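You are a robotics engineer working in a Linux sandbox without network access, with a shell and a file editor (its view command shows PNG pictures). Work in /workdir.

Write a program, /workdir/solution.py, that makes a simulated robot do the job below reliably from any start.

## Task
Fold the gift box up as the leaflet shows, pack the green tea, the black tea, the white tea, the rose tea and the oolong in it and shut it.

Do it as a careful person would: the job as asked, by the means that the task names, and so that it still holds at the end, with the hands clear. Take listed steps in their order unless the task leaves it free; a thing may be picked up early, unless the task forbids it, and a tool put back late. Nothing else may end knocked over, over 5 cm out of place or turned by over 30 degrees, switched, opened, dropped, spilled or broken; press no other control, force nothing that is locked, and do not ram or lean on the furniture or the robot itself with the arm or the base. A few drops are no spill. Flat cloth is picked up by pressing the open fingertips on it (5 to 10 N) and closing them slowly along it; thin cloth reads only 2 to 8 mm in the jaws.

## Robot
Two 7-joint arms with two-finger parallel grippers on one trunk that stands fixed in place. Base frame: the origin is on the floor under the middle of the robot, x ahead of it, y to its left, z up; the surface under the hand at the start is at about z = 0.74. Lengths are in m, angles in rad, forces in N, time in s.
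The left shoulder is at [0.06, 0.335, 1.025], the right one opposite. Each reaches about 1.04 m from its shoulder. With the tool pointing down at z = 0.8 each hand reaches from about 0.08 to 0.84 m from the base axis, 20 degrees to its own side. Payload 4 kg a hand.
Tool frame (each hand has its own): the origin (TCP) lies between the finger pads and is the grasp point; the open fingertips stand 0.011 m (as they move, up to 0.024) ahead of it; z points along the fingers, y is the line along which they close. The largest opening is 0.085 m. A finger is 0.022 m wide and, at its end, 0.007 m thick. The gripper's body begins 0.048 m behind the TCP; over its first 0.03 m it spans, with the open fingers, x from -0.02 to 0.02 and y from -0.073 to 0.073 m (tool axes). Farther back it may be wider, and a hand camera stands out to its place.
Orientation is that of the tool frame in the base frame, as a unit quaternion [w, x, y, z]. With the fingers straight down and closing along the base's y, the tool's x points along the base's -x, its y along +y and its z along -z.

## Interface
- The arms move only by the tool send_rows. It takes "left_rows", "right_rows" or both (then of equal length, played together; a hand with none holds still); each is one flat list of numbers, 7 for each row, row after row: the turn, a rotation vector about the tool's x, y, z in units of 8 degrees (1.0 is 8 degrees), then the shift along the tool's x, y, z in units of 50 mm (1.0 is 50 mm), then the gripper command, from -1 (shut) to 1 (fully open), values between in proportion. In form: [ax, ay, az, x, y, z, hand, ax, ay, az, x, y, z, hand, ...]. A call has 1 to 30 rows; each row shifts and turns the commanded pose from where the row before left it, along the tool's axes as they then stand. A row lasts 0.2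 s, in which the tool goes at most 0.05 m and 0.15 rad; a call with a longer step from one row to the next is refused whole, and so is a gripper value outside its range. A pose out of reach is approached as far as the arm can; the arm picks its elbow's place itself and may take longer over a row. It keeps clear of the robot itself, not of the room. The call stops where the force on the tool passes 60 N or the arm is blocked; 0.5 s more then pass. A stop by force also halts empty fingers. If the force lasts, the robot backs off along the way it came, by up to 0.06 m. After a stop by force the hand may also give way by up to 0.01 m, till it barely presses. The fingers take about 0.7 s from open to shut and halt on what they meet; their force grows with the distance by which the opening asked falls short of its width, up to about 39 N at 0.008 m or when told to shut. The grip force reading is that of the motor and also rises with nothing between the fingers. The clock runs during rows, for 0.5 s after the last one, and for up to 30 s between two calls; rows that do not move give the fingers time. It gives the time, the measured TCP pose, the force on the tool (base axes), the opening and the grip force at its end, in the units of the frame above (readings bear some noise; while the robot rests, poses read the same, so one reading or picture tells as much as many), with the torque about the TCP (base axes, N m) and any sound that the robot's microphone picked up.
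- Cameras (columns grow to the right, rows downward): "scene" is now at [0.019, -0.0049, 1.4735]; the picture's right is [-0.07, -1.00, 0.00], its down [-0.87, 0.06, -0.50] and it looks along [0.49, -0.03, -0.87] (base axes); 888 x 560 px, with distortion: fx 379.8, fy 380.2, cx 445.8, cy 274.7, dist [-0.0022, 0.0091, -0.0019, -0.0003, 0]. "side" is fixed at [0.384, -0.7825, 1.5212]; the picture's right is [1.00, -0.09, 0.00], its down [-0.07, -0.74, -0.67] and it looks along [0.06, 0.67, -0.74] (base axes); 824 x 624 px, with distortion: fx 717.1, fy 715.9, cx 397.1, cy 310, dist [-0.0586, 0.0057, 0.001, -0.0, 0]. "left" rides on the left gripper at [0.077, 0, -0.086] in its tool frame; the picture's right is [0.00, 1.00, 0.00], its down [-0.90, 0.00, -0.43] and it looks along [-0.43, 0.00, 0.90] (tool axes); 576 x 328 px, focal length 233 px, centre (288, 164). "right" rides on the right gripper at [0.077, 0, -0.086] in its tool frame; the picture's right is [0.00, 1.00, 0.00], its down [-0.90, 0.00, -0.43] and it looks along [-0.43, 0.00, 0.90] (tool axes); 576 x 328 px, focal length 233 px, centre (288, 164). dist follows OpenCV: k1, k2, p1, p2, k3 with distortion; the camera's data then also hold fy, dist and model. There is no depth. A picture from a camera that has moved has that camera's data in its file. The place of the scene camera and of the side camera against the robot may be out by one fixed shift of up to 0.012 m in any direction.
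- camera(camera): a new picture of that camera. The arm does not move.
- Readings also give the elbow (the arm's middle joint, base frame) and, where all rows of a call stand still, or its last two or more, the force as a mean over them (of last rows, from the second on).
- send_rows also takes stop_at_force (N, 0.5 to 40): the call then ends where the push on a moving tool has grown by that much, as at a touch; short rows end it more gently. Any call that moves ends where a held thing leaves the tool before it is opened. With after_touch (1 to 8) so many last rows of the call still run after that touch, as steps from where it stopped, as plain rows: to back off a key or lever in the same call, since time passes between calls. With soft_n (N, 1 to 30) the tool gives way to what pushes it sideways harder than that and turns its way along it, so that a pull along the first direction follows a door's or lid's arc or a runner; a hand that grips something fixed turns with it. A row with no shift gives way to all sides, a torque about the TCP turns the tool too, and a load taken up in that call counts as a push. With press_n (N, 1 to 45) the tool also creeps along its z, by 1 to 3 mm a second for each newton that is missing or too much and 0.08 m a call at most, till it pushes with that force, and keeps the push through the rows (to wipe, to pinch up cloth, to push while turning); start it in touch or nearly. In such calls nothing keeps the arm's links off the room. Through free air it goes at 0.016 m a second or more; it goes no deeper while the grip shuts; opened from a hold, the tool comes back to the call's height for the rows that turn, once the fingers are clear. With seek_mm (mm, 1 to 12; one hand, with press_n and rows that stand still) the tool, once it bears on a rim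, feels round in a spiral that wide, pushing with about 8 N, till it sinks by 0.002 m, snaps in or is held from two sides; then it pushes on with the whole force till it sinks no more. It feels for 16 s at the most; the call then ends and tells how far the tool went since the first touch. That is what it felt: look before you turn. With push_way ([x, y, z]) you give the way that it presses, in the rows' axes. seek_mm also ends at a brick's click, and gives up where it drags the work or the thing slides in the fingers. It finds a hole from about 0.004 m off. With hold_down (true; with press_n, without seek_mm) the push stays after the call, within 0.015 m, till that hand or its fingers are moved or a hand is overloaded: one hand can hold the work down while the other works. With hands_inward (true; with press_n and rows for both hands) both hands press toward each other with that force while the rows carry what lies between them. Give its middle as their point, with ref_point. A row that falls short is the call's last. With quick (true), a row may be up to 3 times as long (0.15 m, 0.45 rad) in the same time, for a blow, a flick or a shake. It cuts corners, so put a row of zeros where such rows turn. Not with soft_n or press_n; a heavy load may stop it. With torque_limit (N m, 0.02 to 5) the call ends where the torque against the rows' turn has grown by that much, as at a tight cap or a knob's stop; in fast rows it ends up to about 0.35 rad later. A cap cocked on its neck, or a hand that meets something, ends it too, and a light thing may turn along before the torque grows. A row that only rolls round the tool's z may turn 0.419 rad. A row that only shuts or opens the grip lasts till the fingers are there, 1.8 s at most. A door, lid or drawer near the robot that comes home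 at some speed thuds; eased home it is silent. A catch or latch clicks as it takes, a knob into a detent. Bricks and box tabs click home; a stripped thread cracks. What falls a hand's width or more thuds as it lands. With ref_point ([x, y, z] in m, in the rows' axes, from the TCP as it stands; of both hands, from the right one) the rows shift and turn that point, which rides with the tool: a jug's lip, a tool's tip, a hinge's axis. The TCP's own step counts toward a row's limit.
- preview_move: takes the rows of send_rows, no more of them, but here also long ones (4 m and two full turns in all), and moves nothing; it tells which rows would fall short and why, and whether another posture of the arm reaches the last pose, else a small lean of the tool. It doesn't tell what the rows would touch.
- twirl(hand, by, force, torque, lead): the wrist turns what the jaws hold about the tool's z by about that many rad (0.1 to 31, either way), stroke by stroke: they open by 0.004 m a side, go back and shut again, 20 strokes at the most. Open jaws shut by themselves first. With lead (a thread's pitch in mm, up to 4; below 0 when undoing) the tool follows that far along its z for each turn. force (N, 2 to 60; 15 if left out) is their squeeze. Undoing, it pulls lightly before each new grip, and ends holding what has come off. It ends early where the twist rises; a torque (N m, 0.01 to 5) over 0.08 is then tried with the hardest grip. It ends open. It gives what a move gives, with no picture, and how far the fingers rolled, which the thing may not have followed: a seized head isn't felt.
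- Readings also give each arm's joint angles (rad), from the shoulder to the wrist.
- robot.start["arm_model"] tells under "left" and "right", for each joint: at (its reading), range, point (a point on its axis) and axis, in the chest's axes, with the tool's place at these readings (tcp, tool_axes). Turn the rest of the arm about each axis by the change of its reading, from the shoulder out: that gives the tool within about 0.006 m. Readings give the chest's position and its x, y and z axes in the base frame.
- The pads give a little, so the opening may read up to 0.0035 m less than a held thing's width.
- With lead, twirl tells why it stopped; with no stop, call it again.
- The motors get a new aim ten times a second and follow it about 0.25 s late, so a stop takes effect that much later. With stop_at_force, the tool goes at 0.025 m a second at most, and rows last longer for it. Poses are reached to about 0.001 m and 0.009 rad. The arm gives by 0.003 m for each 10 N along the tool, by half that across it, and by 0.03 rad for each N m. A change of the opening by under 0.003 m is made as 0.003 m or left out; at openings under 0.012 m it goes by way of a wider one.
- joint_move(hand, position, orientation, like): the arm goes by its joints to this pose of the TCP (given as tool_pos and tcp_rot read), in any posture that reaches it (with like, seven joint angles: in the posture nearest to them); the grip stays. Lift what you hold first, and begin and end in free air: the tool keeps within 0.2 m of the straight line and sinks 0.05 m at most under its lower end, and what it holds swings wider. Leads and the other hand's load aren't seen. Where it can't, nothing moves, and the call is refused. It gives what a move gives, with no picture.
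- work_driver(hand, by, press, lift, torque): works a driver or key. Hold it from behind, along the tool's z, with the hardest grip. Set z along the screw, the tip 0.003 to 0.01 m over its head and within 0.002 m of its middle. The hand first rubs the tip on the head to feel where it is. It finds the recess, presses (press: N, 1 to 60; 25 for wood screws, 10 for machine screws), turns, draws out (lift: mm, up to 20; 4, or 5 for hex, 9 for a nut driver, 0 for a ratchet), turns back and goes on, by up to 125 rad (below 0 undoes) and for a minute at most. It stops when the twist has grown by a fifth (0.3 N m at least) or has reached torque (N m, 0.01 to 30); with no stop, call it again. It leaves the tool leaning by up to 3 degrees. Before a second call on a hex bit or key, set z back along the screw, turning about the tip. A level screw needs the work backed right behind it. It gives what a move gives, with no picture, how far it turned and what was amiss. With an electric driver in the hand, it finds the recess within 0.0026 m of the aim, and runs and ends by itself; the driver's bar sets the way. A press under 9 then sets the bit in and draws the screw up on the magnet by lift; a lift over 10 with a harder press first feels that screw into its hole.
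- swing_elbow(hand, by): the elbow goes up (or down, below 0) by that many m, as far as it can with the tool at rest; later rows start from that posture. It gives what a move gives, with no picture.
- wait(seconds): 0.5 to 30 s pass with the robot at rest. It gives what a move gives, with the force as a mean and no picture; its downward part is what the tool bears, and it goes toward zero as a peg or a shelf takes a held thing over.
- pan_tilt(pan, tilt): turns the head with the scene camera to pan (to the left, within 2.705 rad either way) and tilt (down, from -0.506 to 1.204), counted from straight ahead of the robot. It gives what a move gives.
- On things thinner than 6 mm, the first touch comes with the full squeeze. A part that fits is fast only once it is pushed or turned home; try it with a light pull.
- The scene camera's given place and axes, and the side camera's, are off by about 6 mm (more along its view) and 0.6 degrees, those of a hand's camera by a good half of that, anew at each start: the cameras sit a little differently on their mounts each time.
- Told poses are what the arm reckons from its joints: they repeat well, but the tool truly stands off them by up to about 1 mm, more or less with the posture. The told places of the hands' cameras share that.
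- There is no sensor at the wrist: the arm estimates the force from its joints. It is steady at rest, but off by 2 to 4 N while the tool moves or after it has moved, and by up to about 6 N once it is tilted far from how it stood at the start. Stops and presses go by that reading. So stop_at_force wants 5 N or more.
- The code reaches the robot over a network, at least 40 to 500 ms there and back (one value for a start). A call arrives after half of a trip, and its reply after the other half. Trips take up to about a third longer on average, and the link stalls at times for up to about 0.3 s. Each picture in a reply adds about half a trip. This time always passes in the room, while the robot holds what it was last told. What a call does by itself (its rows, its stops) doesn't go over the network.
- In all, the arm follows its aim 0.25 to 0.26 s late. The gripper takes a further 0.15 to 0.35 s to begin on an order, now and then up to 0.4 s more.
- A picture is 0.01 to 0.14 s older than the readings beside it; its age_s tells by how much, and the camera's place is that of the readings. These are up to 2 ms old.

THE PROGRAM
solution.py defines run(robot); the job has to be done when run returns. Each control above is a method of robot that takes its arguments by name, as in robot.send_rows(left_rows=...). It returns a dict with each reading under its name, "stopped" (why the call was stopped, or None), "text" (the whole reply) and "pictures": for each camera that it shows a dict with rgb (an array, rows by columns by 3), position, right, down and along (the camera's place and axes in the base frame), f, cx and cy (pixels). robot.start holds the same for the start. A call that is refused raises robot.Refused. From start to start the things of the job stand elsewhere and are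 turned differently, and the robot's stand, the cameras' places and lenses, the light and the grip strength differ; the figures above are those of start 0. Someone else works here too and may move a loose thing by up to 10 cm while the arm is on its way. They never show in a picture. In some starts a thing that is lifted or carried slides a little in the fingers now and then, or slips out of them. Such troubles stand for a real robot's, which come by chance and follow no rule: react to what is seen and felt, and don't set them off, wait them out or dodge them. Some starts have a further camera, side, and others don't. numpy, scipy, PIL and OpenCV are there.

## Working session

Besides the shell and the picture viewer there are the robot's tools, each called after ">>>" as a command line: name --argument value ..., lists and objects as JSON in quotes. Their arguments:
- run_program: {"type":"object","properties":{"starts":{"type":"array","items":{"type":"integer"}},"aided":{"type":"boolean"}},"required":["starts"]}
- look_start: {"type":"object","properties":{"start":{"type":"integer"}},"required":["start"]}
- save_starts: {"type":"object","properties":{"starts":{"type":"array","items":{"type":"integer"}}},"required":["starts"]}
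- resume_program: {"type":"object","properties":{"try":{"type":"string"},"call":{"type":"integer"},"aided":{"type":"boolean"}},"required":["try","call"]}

Start 0 reads:
time_s: 0.0
left_tool_pos: [0.5148, 0.1744, 1.0166]
left_tcp_rot: [0.001, 0.0, 1.0, 0.0]
left_force: [0.0, 0.0, 0.0]
left_ft_torque: [0.0, 0.0, 0.0]
left_grip_width: 0.0853
left_grip_force: 0.0
left_joint angles: [-0.04, 0.503, -0.602, 1.382, 0.286, 1.342, 2.573]
left_elbow: [0.259, 0.345, 1.395]
right_tool_pos: [0.5551, -0.2913, 0.9761]
right_tcp_rot: [0.0, 0.0, 1.0, -0.001]
right_force: [0.0, 0.0, 0.0]
right_ft_torque: [0.0, 0.0, 0.0]
right_grip_width: 0.0853
right_grip_force: 0.0
right_joint angles: [-0.492, 0.74, -1.087, 1.4, 0.654, 1.388, 2.541]
right_elbow: [0.302, -0.4699, 1.3391]
chest position: [0.0001, -0.0001, 1.0249]
chest axes: [[1.0, 0.0, 0.0], [0.0, 1.0, 0.0], [0.0, 0.0, 1.0]]
head pan, tilt: [-0.065, 1.052]
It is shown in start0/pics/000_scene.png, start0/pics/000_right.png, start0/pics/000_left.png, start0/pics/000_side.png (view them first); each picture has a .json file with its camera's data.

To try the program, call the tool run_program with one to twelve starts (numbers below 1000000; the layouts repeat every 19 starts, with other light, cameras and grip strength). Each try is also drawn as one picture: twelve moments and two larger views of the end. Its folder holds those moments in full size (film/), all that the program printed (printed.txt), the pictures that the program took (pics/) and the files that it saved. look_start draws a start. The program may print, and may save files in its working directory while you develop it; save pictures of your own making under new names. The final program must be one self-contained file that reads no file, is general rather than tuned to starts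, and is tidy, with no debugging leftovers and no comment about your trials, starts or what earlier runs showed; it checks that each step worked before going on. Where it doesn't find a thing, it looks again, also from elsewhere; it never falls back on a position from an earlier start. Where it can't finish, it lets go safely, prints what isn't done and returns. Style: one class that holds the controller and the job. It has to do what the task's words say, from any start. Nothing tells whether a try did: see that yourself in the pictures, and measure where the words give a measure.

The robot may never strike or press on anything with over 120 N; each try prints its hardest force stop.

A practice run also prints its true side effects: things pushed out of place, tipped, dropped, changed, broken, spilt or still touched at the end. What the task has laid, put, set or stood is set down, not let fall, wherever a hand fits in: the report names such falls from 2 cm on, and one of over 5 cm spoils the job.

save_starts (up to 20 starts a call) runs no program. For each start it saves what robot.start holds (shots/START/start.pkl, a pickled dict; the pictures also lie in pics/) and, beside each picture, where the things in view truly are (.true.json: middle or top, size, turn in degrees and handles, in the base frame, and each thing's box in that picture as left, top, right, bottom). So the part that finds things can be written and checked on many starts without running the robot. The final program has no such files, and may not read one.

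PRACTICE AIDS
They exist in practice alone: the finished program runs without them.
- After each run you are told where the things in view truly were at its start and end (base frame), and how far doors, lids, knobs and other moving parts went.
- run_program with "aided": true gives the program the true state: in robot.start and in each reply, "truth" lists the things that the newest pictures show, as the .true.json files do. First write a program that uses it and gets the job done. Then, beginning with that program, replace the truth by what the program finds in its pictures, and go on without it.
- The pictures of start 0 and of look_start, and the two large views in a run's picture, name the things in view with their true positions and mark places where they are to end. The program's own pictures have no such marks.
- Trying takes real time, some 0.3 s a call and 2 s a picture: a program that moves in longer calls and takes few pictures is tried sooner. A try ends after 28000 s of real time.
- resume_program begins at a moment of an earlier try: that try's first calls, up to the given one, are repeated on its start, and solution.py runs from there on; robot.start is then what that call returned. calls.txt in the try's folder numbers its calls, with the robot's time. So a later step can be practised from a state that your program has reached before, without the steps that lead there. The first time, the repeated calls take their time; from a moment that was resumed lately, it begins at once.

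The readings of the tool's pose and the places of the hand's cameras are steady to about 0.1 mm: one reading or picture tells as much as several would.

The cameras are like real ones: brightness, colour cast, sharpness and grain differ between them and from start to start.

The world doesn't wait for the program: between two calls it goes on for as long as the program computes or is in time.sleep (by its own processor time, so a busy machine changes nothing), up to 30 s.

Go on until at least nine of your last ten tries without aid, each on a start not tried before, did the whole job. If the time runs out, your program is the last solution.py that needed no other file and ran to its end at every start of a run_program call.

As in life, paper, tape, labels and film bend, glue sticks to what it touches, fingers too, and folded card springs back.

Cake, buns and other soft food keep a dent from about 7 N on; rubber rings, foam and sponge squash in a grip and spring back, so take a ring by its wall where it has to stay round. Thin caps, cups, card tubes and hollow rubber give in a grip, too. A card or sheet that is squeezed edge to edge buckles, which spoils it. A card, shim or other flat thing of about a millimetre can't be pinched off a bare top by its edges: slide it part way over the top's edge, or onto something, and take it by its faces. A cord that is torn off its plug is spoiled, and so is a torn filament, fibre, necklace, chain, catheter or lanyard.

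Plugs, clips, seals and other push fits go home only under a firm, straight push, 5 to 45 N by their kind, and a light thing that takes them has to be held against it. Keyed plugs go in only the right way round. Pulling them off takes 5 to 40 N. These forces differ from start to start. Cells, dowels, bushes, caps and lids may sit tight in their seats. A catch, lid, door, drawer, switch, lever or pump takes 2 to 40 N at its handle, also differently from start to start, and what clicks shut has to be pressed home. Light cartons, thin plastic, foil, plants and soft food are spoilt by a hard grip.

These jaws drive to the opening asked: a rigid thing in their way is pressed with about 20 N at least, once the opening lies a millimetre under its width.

```bash
cd /workdir; ls -laR . | head -60; cat start0/pics/*.json
```

```text
.:
total 16
drwxr-xr-x  4 agent agent 4096 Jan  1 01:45 .
drwxr-xr-x 22 root  root  4096 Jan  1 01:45 ..
drwxr-xr-x  2 agent agent 4096 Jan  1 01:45 pics
drwxr-xr-x  3 agent agent 4096 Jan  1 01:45 start0

./pics:
total 8
drwxr-xr-x 2 agent agent 4096 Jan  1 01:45 .
drwxr-xr-x 4 agent agent 4096 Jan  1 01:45 ..

./start0:
total 12
drwxr-xr-x 3 agent agent 4096 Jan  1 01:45 .
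drwxr-xr-x 4 agent agent 4096 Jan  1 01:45 ..
drwxr-xr-x 2 agent agent 4096 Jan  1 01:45 pics

./start0/pics:
total 2012
drwxr-xr-x 2 agent agent   4096 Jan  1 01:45 .
drwxr-xr-x 3 agent agent   4096 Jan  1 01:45 ..
-rw-r--r-- 1 agent agent    195 Jan  1  1970 000_left.json
-rw-r--r-- 1 agent agent 279562 Jan  1  1970 000_left.png
-rw-r--r-- 1 agent agent    196 Jan  1  1970 000_right.json
-rw-r--r-- 1 agent agent 271301 Jan  1  1970 000_right.png
-rw-r--r-- 1 agent agent    278 Jan  1  1970 000_scene.json
-rw-r--r-- 1 agent agent 740316 Jan  1  1970 000_scene.png
-rw-r--r-- 1 agent agent    273 Jan  1  1970 000_side.json
-rw-r--r-- 1 agent agent 737234 Jan  1  1970 000_side.png
{"position": [0.4377, 0.1742, 1.1026], "right": [-0.0018, 1.0, 0.0018], "down": [0.9019, 0.0008, 0.4319], "along": [0.4319, 0.0024, -0.9019], "f": 232.6, "cx": 288.0, "cy": 164.0, "age_s": 0.085}{"position": [0.4791, -0.2908, 1.0619], "right": [-0.0008, 1.0, -0.0009], "down": [0.9023, 0.0011, 0.431], "along": [0.431, -0.0005, -0.9023], "f": 232.6, "cx": 288.0, "cy": 164.0, "age_s": 0.073}{"position": [0.019, -0.0049, 1.4735], "right": [-0.065, -0.9979, 0.0], "down": [-0.8668, 0.0565, -0.4954], "along": [0.4943, -0.0322, -0.8687], "f": 379.8, "cx": 445.8, "cy": 274.7, "fy": 380.2, "dist": [-0.0022, 0.0091, -0.0019, -0.0003, 0], "model": "radial", "age_s": 0.106}{"position": [0.384, -0.7825, 1.5212], "right": [0.9959, -0.0901, 0.0], "down": [-0.0666, -0.7362, -0.6734], "along": [0.0607, 0.6707, -0.7392], "f": 717.1, "cx": 397.1, "cy": 310.0, "fy": 715.9, "dist": [-0.0586, 0.0057, 0.001, -0.0, 0], "model": "radial", "age_s": 0.098}
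```

View /workdir/start0/pics/000_scene.png

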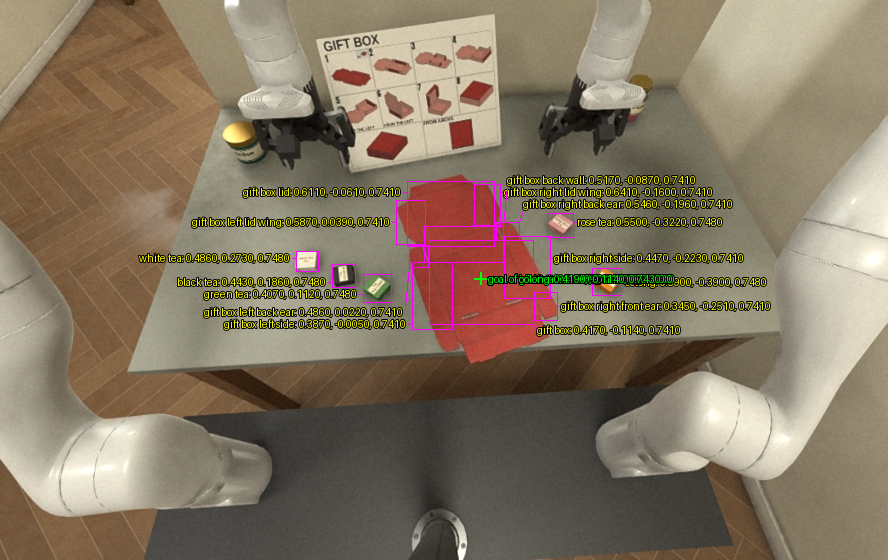

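View /workdir/start0/pics/000_side.png

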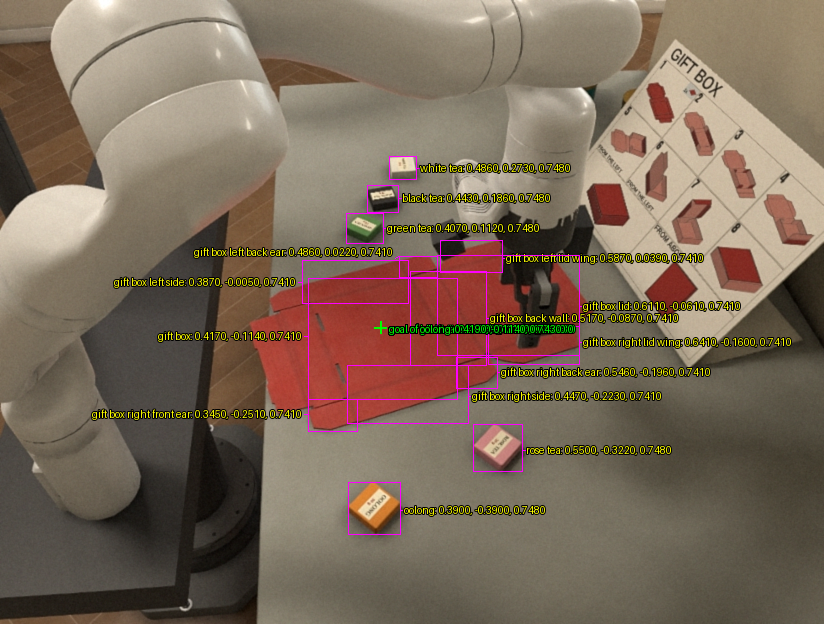

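View /workdir/start0/pics/000_left.png

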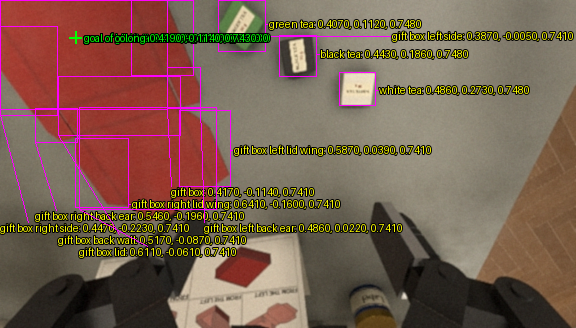

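View /workdir/start0/pics/000_right.png

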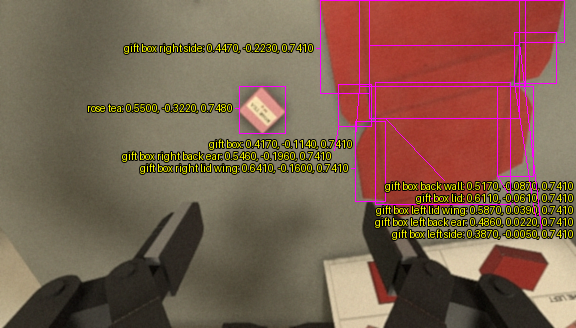

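>>> save_starts --starts '[0,1,2,3,4,5,6,7,8,9,10,11,12,13,14,15,16,17,18]'

```text
shots/0: start.pkl, pics/000_scene.true.json, pics/000_right.true.json, pics/000_left.true.json, pics/000_side.true.json
shots/1: start.pkl, pics/000_scene.true.json, pics/000_right.true.json, pics/000_left.true.json, pics/000_side.true.json
shots/2: start.pkl, pics/000_scene.true.json, pics/000_right.true.json, pics/000_left.true.json, pics/000_side.true.json
shots/3: start.pkl, pics/000_scene.true.json, pics/000_right.true.json, pics/000_left.true.json, pics/000_side.true.json
shots/4: start.pkl, pics/000_scene.true.json, pics/000_right.true.json, pics/000_left.true.json, pics/000_side.true.json
shots/5: start.pkl, pics/000_scene.true.json, pics/000_right.true.json, pics/000_left.true.json, pics/000_side.true.json
shots/6: start.pkl, pics/000_scene.true.json, pics/000_right.true.json, pics/000_left.true.json, pics/000_side.true.json
shots/7: start.pkl, pics/000_scene.true.json, pics/000_right.true.json, pics/000_left.true.json, pics/000_side.true.json
shots/8: start.pkl, pics/000_scene.true.json, pics/000_right.true.json, pics/000_left.true.json, pics/000_side.true.json
shots/9: start.pkl, pics/000_scene.true.json, pics/000_right.true.json, pics/000_left.true.json, pics/000_side.true.json
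shots/10: start.pkl, pics/000_scene.true.json, pics/000_right.true.json, pics/000_left.true.json, pics/000_side.true.json
shots/11: start.pkl, pics/000_scene.true.json, pics/000_right.true.json, pics/000_left.true.json, pics/000_side.true.json
shots/12: start.pkl, pics/000_scene.true.json, pics/000_right.true.json, pics/000_left.true.json, pics/000_side.true.json
shots/13: start.pkl, pics/000_scene.true.json, pics/000_right.true.json, pics/000_left.true.json, pics/000_side.true.json
shots/14: start.pkl, pics/000_scene.true.json, pics/000_right.true.json, pics/000_left.true.json, pics/000_side.true.json
shots/15: start.pkl, pics/000_scene.true.json, pics/000_right.true.json, pics/000_left.true.json, pics/000_side.true.json
shots/16: start.pkl, pics/000_scene.true.json, pics/000_right.true.json, pics/000_left.true.json, pics/000_side.true.json
shots/17: start.pkl, pics/000_scene.true.json, pics/000_right.true.json, pics/000_left.true.json, pics/000_side.true.json
shots/18: start.pkl, pics/000_scene.true.json, pics/000_right.true.json, pics/000_left.true.json, pics/000_side.true.json
```

```bash
cd /workdir; ls shots/0 shots/0/pics; cat shots/0/pics/000_scene.true.json; echo; python3 -c "
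import pickle
d=pickle.load(open('shots/0/start.pkl','rb'))
for k,v in d.items():
    if k!='pictures': print(k, ':', v)
for k,v in d['pictures'].items(): print(k, {a:(b if a!='rgb' else b.shape) for a,b in v.items()})
"; nproc; free -g; python3 -V; pip list 2>/dev/null
```

```text
shots/0:
pics
start.pkl

shots/0/pics:
000_left.json
000_left.png
000_left.true.json
000_right.json
000_right.png
000_right.true.json
000_scene.json
000_scene.png
000_scene.true.json
000_side.json
000_side.png
000_side.true.json
{"time_s": 0.0, "things": [{"name": "gift box", "centre": [0.417, -0.114, 0.741], "size": [0.183, 0.163, 0.003], "yaw": -75.0, "tilt": 0, "foot_top_z": [0.74, 0.743], "box": [429, 240, 533, 324]}, {"name": "green tea", "centre": [0.407, 0.112, 0.748], "size": [0.044, 0.044, 0.017], "yaw": 142.0, "tilt": 0, "foot_top_z": [0.74, 0.757], "box": [363, 274, 391, 302]}, {"name": "gift box inside", "top": [0.419, -0.114, 0.743], "size": [0.156, 0.126], "yaw": -75.0}, {"name": "black tea", "centre": [0.443, 0.186, 0.748], "size": [0.044, 0.044, 0.017], "yaw": -170.0, "tilt": 0, "foot_top_z": [0.74, 0.757], "box": [332, 264, 355, 287]}, {"name": "white tea", "centre": [0.486, 0.273, 0.748], "size": [0.044, 0.044, 0.017], "yaw": -89.0, "tilt": 0, "foot_top_z": [0.74, 0.757], "box": [296, 251, 318, 271]}, {"name": "rose tea", "centre": [0.55, -0.322, 0.748], "size": [0.044, 0.044, 0.017], "yaw": -137.0, "tilt": 0, "foot_top_z": [0.74, 0.757], "box": [547, 213, 573, 237]}, {"name": "oolong", "centre": [0.39, -0.39, 0.748], "size": [0.044, 0.044, 0.017], "yaw": -135.0, "tilt": 0, "foot_top_z": [0.74, 0.757], "box": [592, 268, 621, 295]}, {"name": "gift box right back ear", "centre": [0.546, -0.196, 0.741], "handles": [[0.562, -0.187, 0.741]], "moves": "turns", "axis": [0.26, -0.96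, 0.0], "pivot": [0.522, -0.203, 0.741], "now": 0.0, "shut_open": [90.0, 0.0], "box": [496, 222, 519, 240]}, {"name": "gift box right side", "centre": [0.447, -0.223, 0.741], "moves": "turns", "axis": [-0.96, -0.26, 0.0], "pivot": [0.441, -0.202, 0.741], "now": 0.0, "shut_open": [90.0, 0.0], "box": [504, 236, 550, 298]}, {"name": "gift box right lid wing", "centre": [0.641, -0.16, 0.741], "handles": [[0.653, -0.168, 0.741]], "moves": "turns", "axis": [-0.96, -0.26, 0.0], "pivot": [0.634, -0.145, 0.741], "now": 0.0, "shut_open": [90.0, 0.0], "box": [474, 184, 500, 225]}, {"name": "gift box back wall", "centre": [0.517, -0.087, 0.741], "moves": "turns", "axis": [0.26, -0.96, 0.0], "pivot": [0.496, -0.093, 0.741], "now": -0.0, "shut_open": [90.0, 0.0], "box": [424, 226, 503, 262]}, {"name": "gift box left lid wing", "centre": [0.587, 0.039, 0.741], "handles": [[0.593, 0.052, 0.741]], "moves": "turns", "axis": [0.96, 0.26, 0.0], "pivot": [0.588, 0.023, 0.741], "now": 0.0, "shut_open": [90.0, 0.0], "box": [396, 200, 425, 244]}, {"name": "gift box left back ear", "centre": [0.486, 0.022, 0.741], "handles": [[0.506, 0.018, 0.741]], "moves": "turns", "axis": [0.26, -0.96, 0.0], "pivot": [0.463, 0.016, 0.741], "now": 0.0, "shut_open": [90.0, 0.0], "box": [409, 245, 428, 267]}, {"name": "gift box right front ear", "centre": [0.345, -0.251, 0.741], "handles": [[0.324, -0.252, 0.741]], "moves": "turns", "axis": [-0.26, 0.96, 0.0], "pivot": [0.371, -0.244, 0.741], "now": -0.0, "shut_open": [90.0, 0.0], "box": [534, 292, 557, 320]}, {"name": "gift box lid", "centre": [0.611, -0.061, 0.741], "moves": "turns", "axis": [0.26, -0.96, 0.0], "pivot": [0.537, -0.081, 0.741], "now": 0.0, "shut_open": [90.0, 0.0], "box": [407, 181, 494, 246]}, {"name": "gift box left side", "centre": [0.387, -0.005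, 0.741], "moves": "turns", "axis": [0.96, 0.26, 0.0], "pivot": [0.393, -0.026, 0.741], "now": 0.0, "shut_open": [90.0, 0.0], "box": [412, 262, 452, 329]}]}
stopped : None
text : time_s: 0.0
left_tool_pos: [0.5148, 0.1744, 1.0166]
left_tcp_rot: [0.001, 0.0, 1.0, 0.0]
left_force: [0.0, 0.0, 0.0]
left_ft_torque: [0.0, 0.0, 0.0]
left_grip_width: 0.0853
left_grip_force: 0.0
left_joint angles: [-0.04, 0.503, -0.602, 1.382, 0.286, 1.342, 2.573]
left_elbow: [0.259, 0.345, 1.395]
right_tool_pos: [0.5551, -0.2913, 0.9761]
right_tcp_rot: [0.0, 0.0, 1.0, -0.001]
right_force: [0.0, 0.0, 0.0]
right_ft_torque: [0.0, 0.0, 0.0]
right_grip_width: 0.0853
right_grip_force: 0.0
right_joint angles: [-0.492, 0.74, -1.087, 1.4, 0.654, 1.388, 2.541]
right_elbow: [0.302, -0.4699, 1.3391]
chest position: [0.0001, -0.0001, 1.0249]
chest axes: [[1.0, 0.0, 0.0], [0.0, 1.0, 0.0], [0.0, 0.0, 1.0]]
head pan, tilt: [-0.065, 1.052]
time_s : 0.0
left_tool_pos : [0.5148, 0.1744, 1.0166]
left_tcp_rot : [0.001, 0.0, 1.0, 0.0]
left_force : [0.0, 0.0, 0.0]
left_ft_torque : [0.0, 0.0, 0.0]
left_grip_width : 0.0853
left_grip_force : 0.0
left_joint angles : [-0.04, 0.503, -0.602, 1.382, 0.286, 1.342, 2.573]
left_elbow : [0.259, 0.345, 1.395]
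right_tool_pos : [0.5551, -0.2913, 0.9761]
right_tcp_rot : [0.0, 0.0, 1.0, -0.001]
right_force : [0.0, 0.0, 0.0]
right_ft_torque : [0.0, 0.0, 0.0]
right_grip_width : 0.0853
right_grip_force : 0.0
right_joint angles : [-0.492, 0.74, -1.087, 1.4, 0.654, 1.388, 2.541]
right_elbow : [0.302, -0.4699, 1.3391]
chest position : [0.0001, -0.0001, 1.0249]
chest axes : [[1.0, 0.0, 0.0], [0.0, 1.0, 0.0], [0.0, 0.0, 1.0]]
head pan, tilt : [-0.065, 1.052]
arm_model : {'left': {'at': [-0.04049, 0.50283, -0.60266, 1.38178, 0.28554, 1.34286, 2.57296], 'range': [[-3.05433, 3.05433], [-2.19911, 2.19911], [-3.05433, 3.05433], [0.03491, 2.53073], [-3.05433, 3.05433], [-2.04204, 2.04204], [-3.05433, 3.05433]], 'point': [[0.06, 0.33, -0.1284], [0.0598, 0.3354, 0.0], [0.1608, 0.3458, 0.1843], [0.2592, 0.3446, 0.3704], [0.4274, 0.23, 0.3252], [0.5144, 0.1743, 0.3013], [0.5145, 0.1743, 0.1339]], 'axis': [[0.0, 0.0, -1.0], [-0.0404, 0.9992, 0.0], [0.4815, 0.0195, 0.8762], [0.4629, 0.8433, -0.2731], [0.8214, -0.5239, -0.2253], [0.538, 0.843, 0.0013], [0.0014, 0.0007, -1.0]], 'slides': [False, False, False, False, False, False, False], 'tcp': [0.5147, 0.1744, -0.0082], 'tool_axes': [[-1.0, -0.0006, -0.0014], [-0.0006, 1.0, 0.0007], [0.0014, 0.0007, -1.0]]}, 'right': {'at': [-0.49271, 0.74019, -1.08769, 1.39958, 0.65432, 1.38736, 2.54155], 'range': [[-3.05433, 3.05433], [-2.19911, 2.19911], [-3.05433, 3.05433], [0.03491, 2.53073], [-3.05433, 3.05433], [-2.04204, 2.04204], [-3.05433, 3.05433]], 'point': [[0.06, -0.33, -0.1284], [0.0575, -0.3347, 0.0], [0.1795, -0.4075, 0.1553], [0.3022, -0.47, 0.3145], [0.4691, -0.3498, 0.2802], [0.555, -0.2909, 0.2608], [0.555, -0.291, 0.0933]], 'axis': [[0.0, 0.0, 1.0], [0.4729, 0.8811, 0.0], [-0.5942, 0.319, -0.7384], [-0.3564, 0.7186, 0.5972], [-0.8117, -0.5546, 0.1829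], [-0.5644, 0.8255, -0.0014], [-0.0004, 0.0015, 1.0]], 'slides': [False, False, False, False, False, False, False], 'tcp': [0.555, -0.2912, -0.0487], 'tool_axes': [[-1.0, 0.0003, -0.0004], [0.0003, 1.0, -0.0015], [0.0004, -0.0015, -1.0]]}}
scene {'position': array([ 0.019 , -0.0049,  1.4735]), 'right': array([-0.065 , -0.9979,  0.    ]), 'down': array([-0.8668,  0.0565, -0.4954]), 'along': array([ 0.4943, -0.0322, -0.8687]), 'f': 379.8, 'cx': 445.8, 'cy': 274.7, 'fy': 380.2, 'dist': array([-0.0022,  0.0091, -0.0019, -0.0003,  0.    ]), 'model': 'radial', 'age_s': 0.106, 'rgb': (560, 888, 3)}
right {'position': array([ 0.4791, -0.2908,  1.0619]), 'right': array([-8.e-04,  1.e+00, -9.e-04]), 'down': array([0.9023, 0.0011, 0.431 ]), 'along': array([ 4.310e-01, -5.000e-04, -9.023e-01]), 'f': 232.6, 'cx': 288.0, 'cy': 164.0, 'age_s': 0.073, 'rgb': (328, 576, 3)}
left {'position': array([0.4377, 0.1742, 1.1026]), 'right': array([-0.0018,  1.    ,  0.0018]), 'down': array([9.019e-01, 8.000e-04, 4.319e-01]), 'along': array([ 0.4319,  0.0024, -0.9019]), 'f': 232.6, 'cx': 288.0, 'cy': 164.0, 'age_s': 0.085, 'rgb': (328, 576, 3)}
side {'position': array([ 0.384 , -0.7825,  1.5212]), 'right': array([ 0.9959, -0.0901,  0.    ]), 'down': array([-0.0666, -0.7362, -0.6734]), 'along': array([ 0.0607,  0.6707, -0.7392]), 'f': 717.1, 'cx': 397.1, 'cy': 310.0, 'fy': 715.9, 'dist': array([-0.0586,  0.0057,  0.001 , -0.    ,  0.    ]), 'model': 'radial', 'age_s': 0.098, 'rgb': (624, 824, 3)}
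2
               total        used        free      shared  buff/cache   available
Mem:               3           0           3           0           0           3
Swap:              0           0           0
Python 3.13.15
```

```bash
cd /workdir; python3 -c "
import cv2, numpy as np, pickle
ims=[]
for s in range(19):
    d=pickle.load(open(f'shots/{s}/start.pkl','rb'))
    im=d['pictures']['scene']['rgb']; print(s, im.shape, list(d['pictures']), d['left_tool_pos'], d['right_tool_pos'], d['head pan, tilt'], d['pictures']['scene']['position'], d['pictures']['scene']['f'], d['pictures']['left']['f'], d['pictures']['left']['rgb'].shape)
    im=cv2.resize(im,(666,420)); cv2.putText(im,str(s),(10,30),0,1,(255,255,0),2)
    ims.append(im)
ims+= [ims[0]*0]*(21-len(ims))
for k in range(0,19,9):
    sub=ims[k:k+9]
    rows=[np.hstack(sub[i:i+3]) for i in range(0,len(sub),3)]
    cv2.imwrite(f'pics/all{k}.png',np.vstack(rows)[:,:,::-1])
im=cv2.imread('shots/0/pics/000_side.png'); cv2.imwrite('pics/leaf.png',cv2.resize(im[30:380,570:824],None,fx=4,fy=4,interpolation=cv2.INTER_CUBIC))
im=cv2.imread('shots/0/pics/000_scene.png'); cv2.imwrite('pics/leaf2.png',cv2.resize(im[10:380,300:600],None,fx=4,fy=4,interpolation=cv2.INTER_CUBIC))
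"; python3 -c "import numpy, scipy, cv2; print(numpy.__version__, scipy.__version__, cv2.__version__)"; python3 -c "import matplotlib"; python3 -c "import mujoco"; which gcc g++
```

```text
0 (560, 888, 3) ['scene', 'right', 'left', 'side'] [0.5148, 0.1744, 1.0166] [0.5551, -0.2913, 0.9761] [-0.065, 1.052] [ 0.019  -0.0049  1.4735] 379.8 232.6 (328, 576, 3)
1 (560, 888, 3) ['scene', 'right', 'left', 'side'] [0.4492, 0.3064, 1.0671] [0.4383, -0.1394, 1.0612] [-0.162, 1.201] [ 0.0056 -0.0101  1.4634] 349.4 232.6 (328, 576, 3)
2 (560, 888, 3) ['scene', 'right', 'left', 'side'] [0.4606, 0.29, 1.0566] [0.505, -0.2002, 1.0321] [0.417, 0.878] [0.0246 0.0358 1.4877] 396.2 232.6 (328, 576, 3)
3 (560, 888, 3) ['scene', 'right', 'left', 'side'] [0.4366, 0.1428, 1.0821] [0.4644, -0.2832, 1.0201] [0.134, 1.121] [0.0128 0.0093 1.4686] 447.0 232.6 (328, 576, 3)
4 (560, 888, 3) ['scene', 'right', 'left', 'side'] [0.4939, 0.2258, 1.0429] [0.5107, -0.1858, 0.9751] [0.087, 1.016] [0.0218 0.0067 1.4763] 428.1 232.6 (328, 576, 3)
5 (560, 888, 3) ['scene', 'right', 'left', 'side'] [0.5298, 0.12, 1.0078] [0.5092, -0.3025, 1.0015] [-0.255, 1.201] [ 0.0044 -0.0157  1.4634] 448.2 232.6 (328, 576, 3)
6 (560, 888, 3) ['scene', 'right', 'left', 'side'] [0.5097, 0.1881, 1.0067] [0.5038, -0.2054, 0.9976] [-0.01, 1.016] [ 2.2000e-02 -9.0000e-04  1.4763e+00] 468.1 232.6 (328, 576, 3)
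7 (560, 888, 3) ['scene', 'right', 'left', 'side'] [0.4793, 0.2562, 1.0184] [0.5201, -0.1578, 0.9719] [0.03, 0.988] [0.0243 0.0024 1.4785] 367.3 232.6 (328, 576, 3)
8 (560, 888, 3) ['scene', 'right', 'left', 'side'] [0.444, 0.3133, 1.0582] [0.5112, -0.1844, 1.0424] [0.178, 1.121] [0.0124 0.0124 1.4686] 350.4 232.6 (328, 576, 3)
9 (560, 888, 3) ['scene', 'right', 'left', 'side'] [0.4303, 0.1624, 1.0818] [0.5063, -0.1992, 1.0136] [0.047, 0.991] [0.0239 0.0038 1.4782] 374.5 232.6 (328, 576, 3)
10 (560, 888, 3) ['scene', 'right', 'left', 'side'] [0.4697, 0.2739, 1.0082] [0.4216, -0.1836, 1.0771] [0.105, 1.026] [0.0209 0.0081 1.4756] 344.0 232.6 (328, 576, 3)
11 (560, 888, 3) ['scene', 'right', 'left', 'side'] [0.4856, 0.2442, 1.0431] [0.4734, -0.2675, 1.054] [-0.127, 1.058] [ 0.0181 -0.0094  1.4731] 350.3 232.6 (328, 576, 3)
12 (560, 888, 3) ['scene', 'right', 'left', 'side'] [0.4135, 0.203, 1.0783] [0.5206, -0.1544, 1.0273] [-0.068, 1.014] [ 0.022  -0.0053  1.4765] 392.6 232.6 (328, 576, 3)
13 (560, 888, 3) ['scene', 'right', 'left', 'side'] [0.5091, 0.1895, 0.9791] [0.4921, -0.2309, 0.9794] [-0.007, 0.972] [ 2.5500e-02 -7.0000e-04  1.4798e+00] 374.2 232.6 (328, 576, 3)
14 (560, 888, 3) ['scene', 'right', 'left', 'side'] [0.4385, 0.1379, 1.0647] [0.489, -0.2366, 1.0289] [-0.143, 1.025] [ 0.0206 -0.011   1.4756] 411.8 232.6 (328, 576, 3)
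15 (560, 888, 3) ['scene', 'right', 'left', 'side'] [0.5411, 0.3604, 1.0295] [0.4486, -0.098, 1.0459] [0.194, 1.025] [0.0199 0.015  1.4757] 413.7 232.6 (328, 576, 3)
16 (560, 888, 3) ['scene', 'right', 'left', 'side'] [0.4723, 0.2684, 1.0014] [0.4532, -0.0812, 1.0634] [0.089, 1.011] [0.0222 0.0069 1.4767] 399.7 232.6 (328, 576, 3)
17 (560, 888, 3) ['scene', 'right', 'left', 'side'] [0.5519, 0.2984, 0.9928] [0.5172, -0.1671, 1.0058] [-0.077, 1.051] [ 0.019  -0.0058  1.4736] 383.0 232.6 (328, 576, 3)
18 (560, 888, 3) ['scene', 'right', 'left', 'side'] [0.4383, 0.1386, 1.0692] [0.5485, -0.3046, 0.9899] [0.038, 1.162] [0.0097 0.0026 1.4657] 344.5 232.6 (328, 576, 3)
2.3.5 1.16.1 4.12.0Traceback (most recent call last):
  File "<string>", line 1, in <module>
    import matplotlib
ModuleNotFoundError: No module named 'matplotlib'
which: no gcc in (/usr/local/sbin:/usr/local/bin:/usr/sbin:/usr/bin:/sbin:/bin)
which: no g++ in (/usr/local/sbin:/usr/local/bin:/usr/sbin:/usr/bin:/sbin:/bin)
```

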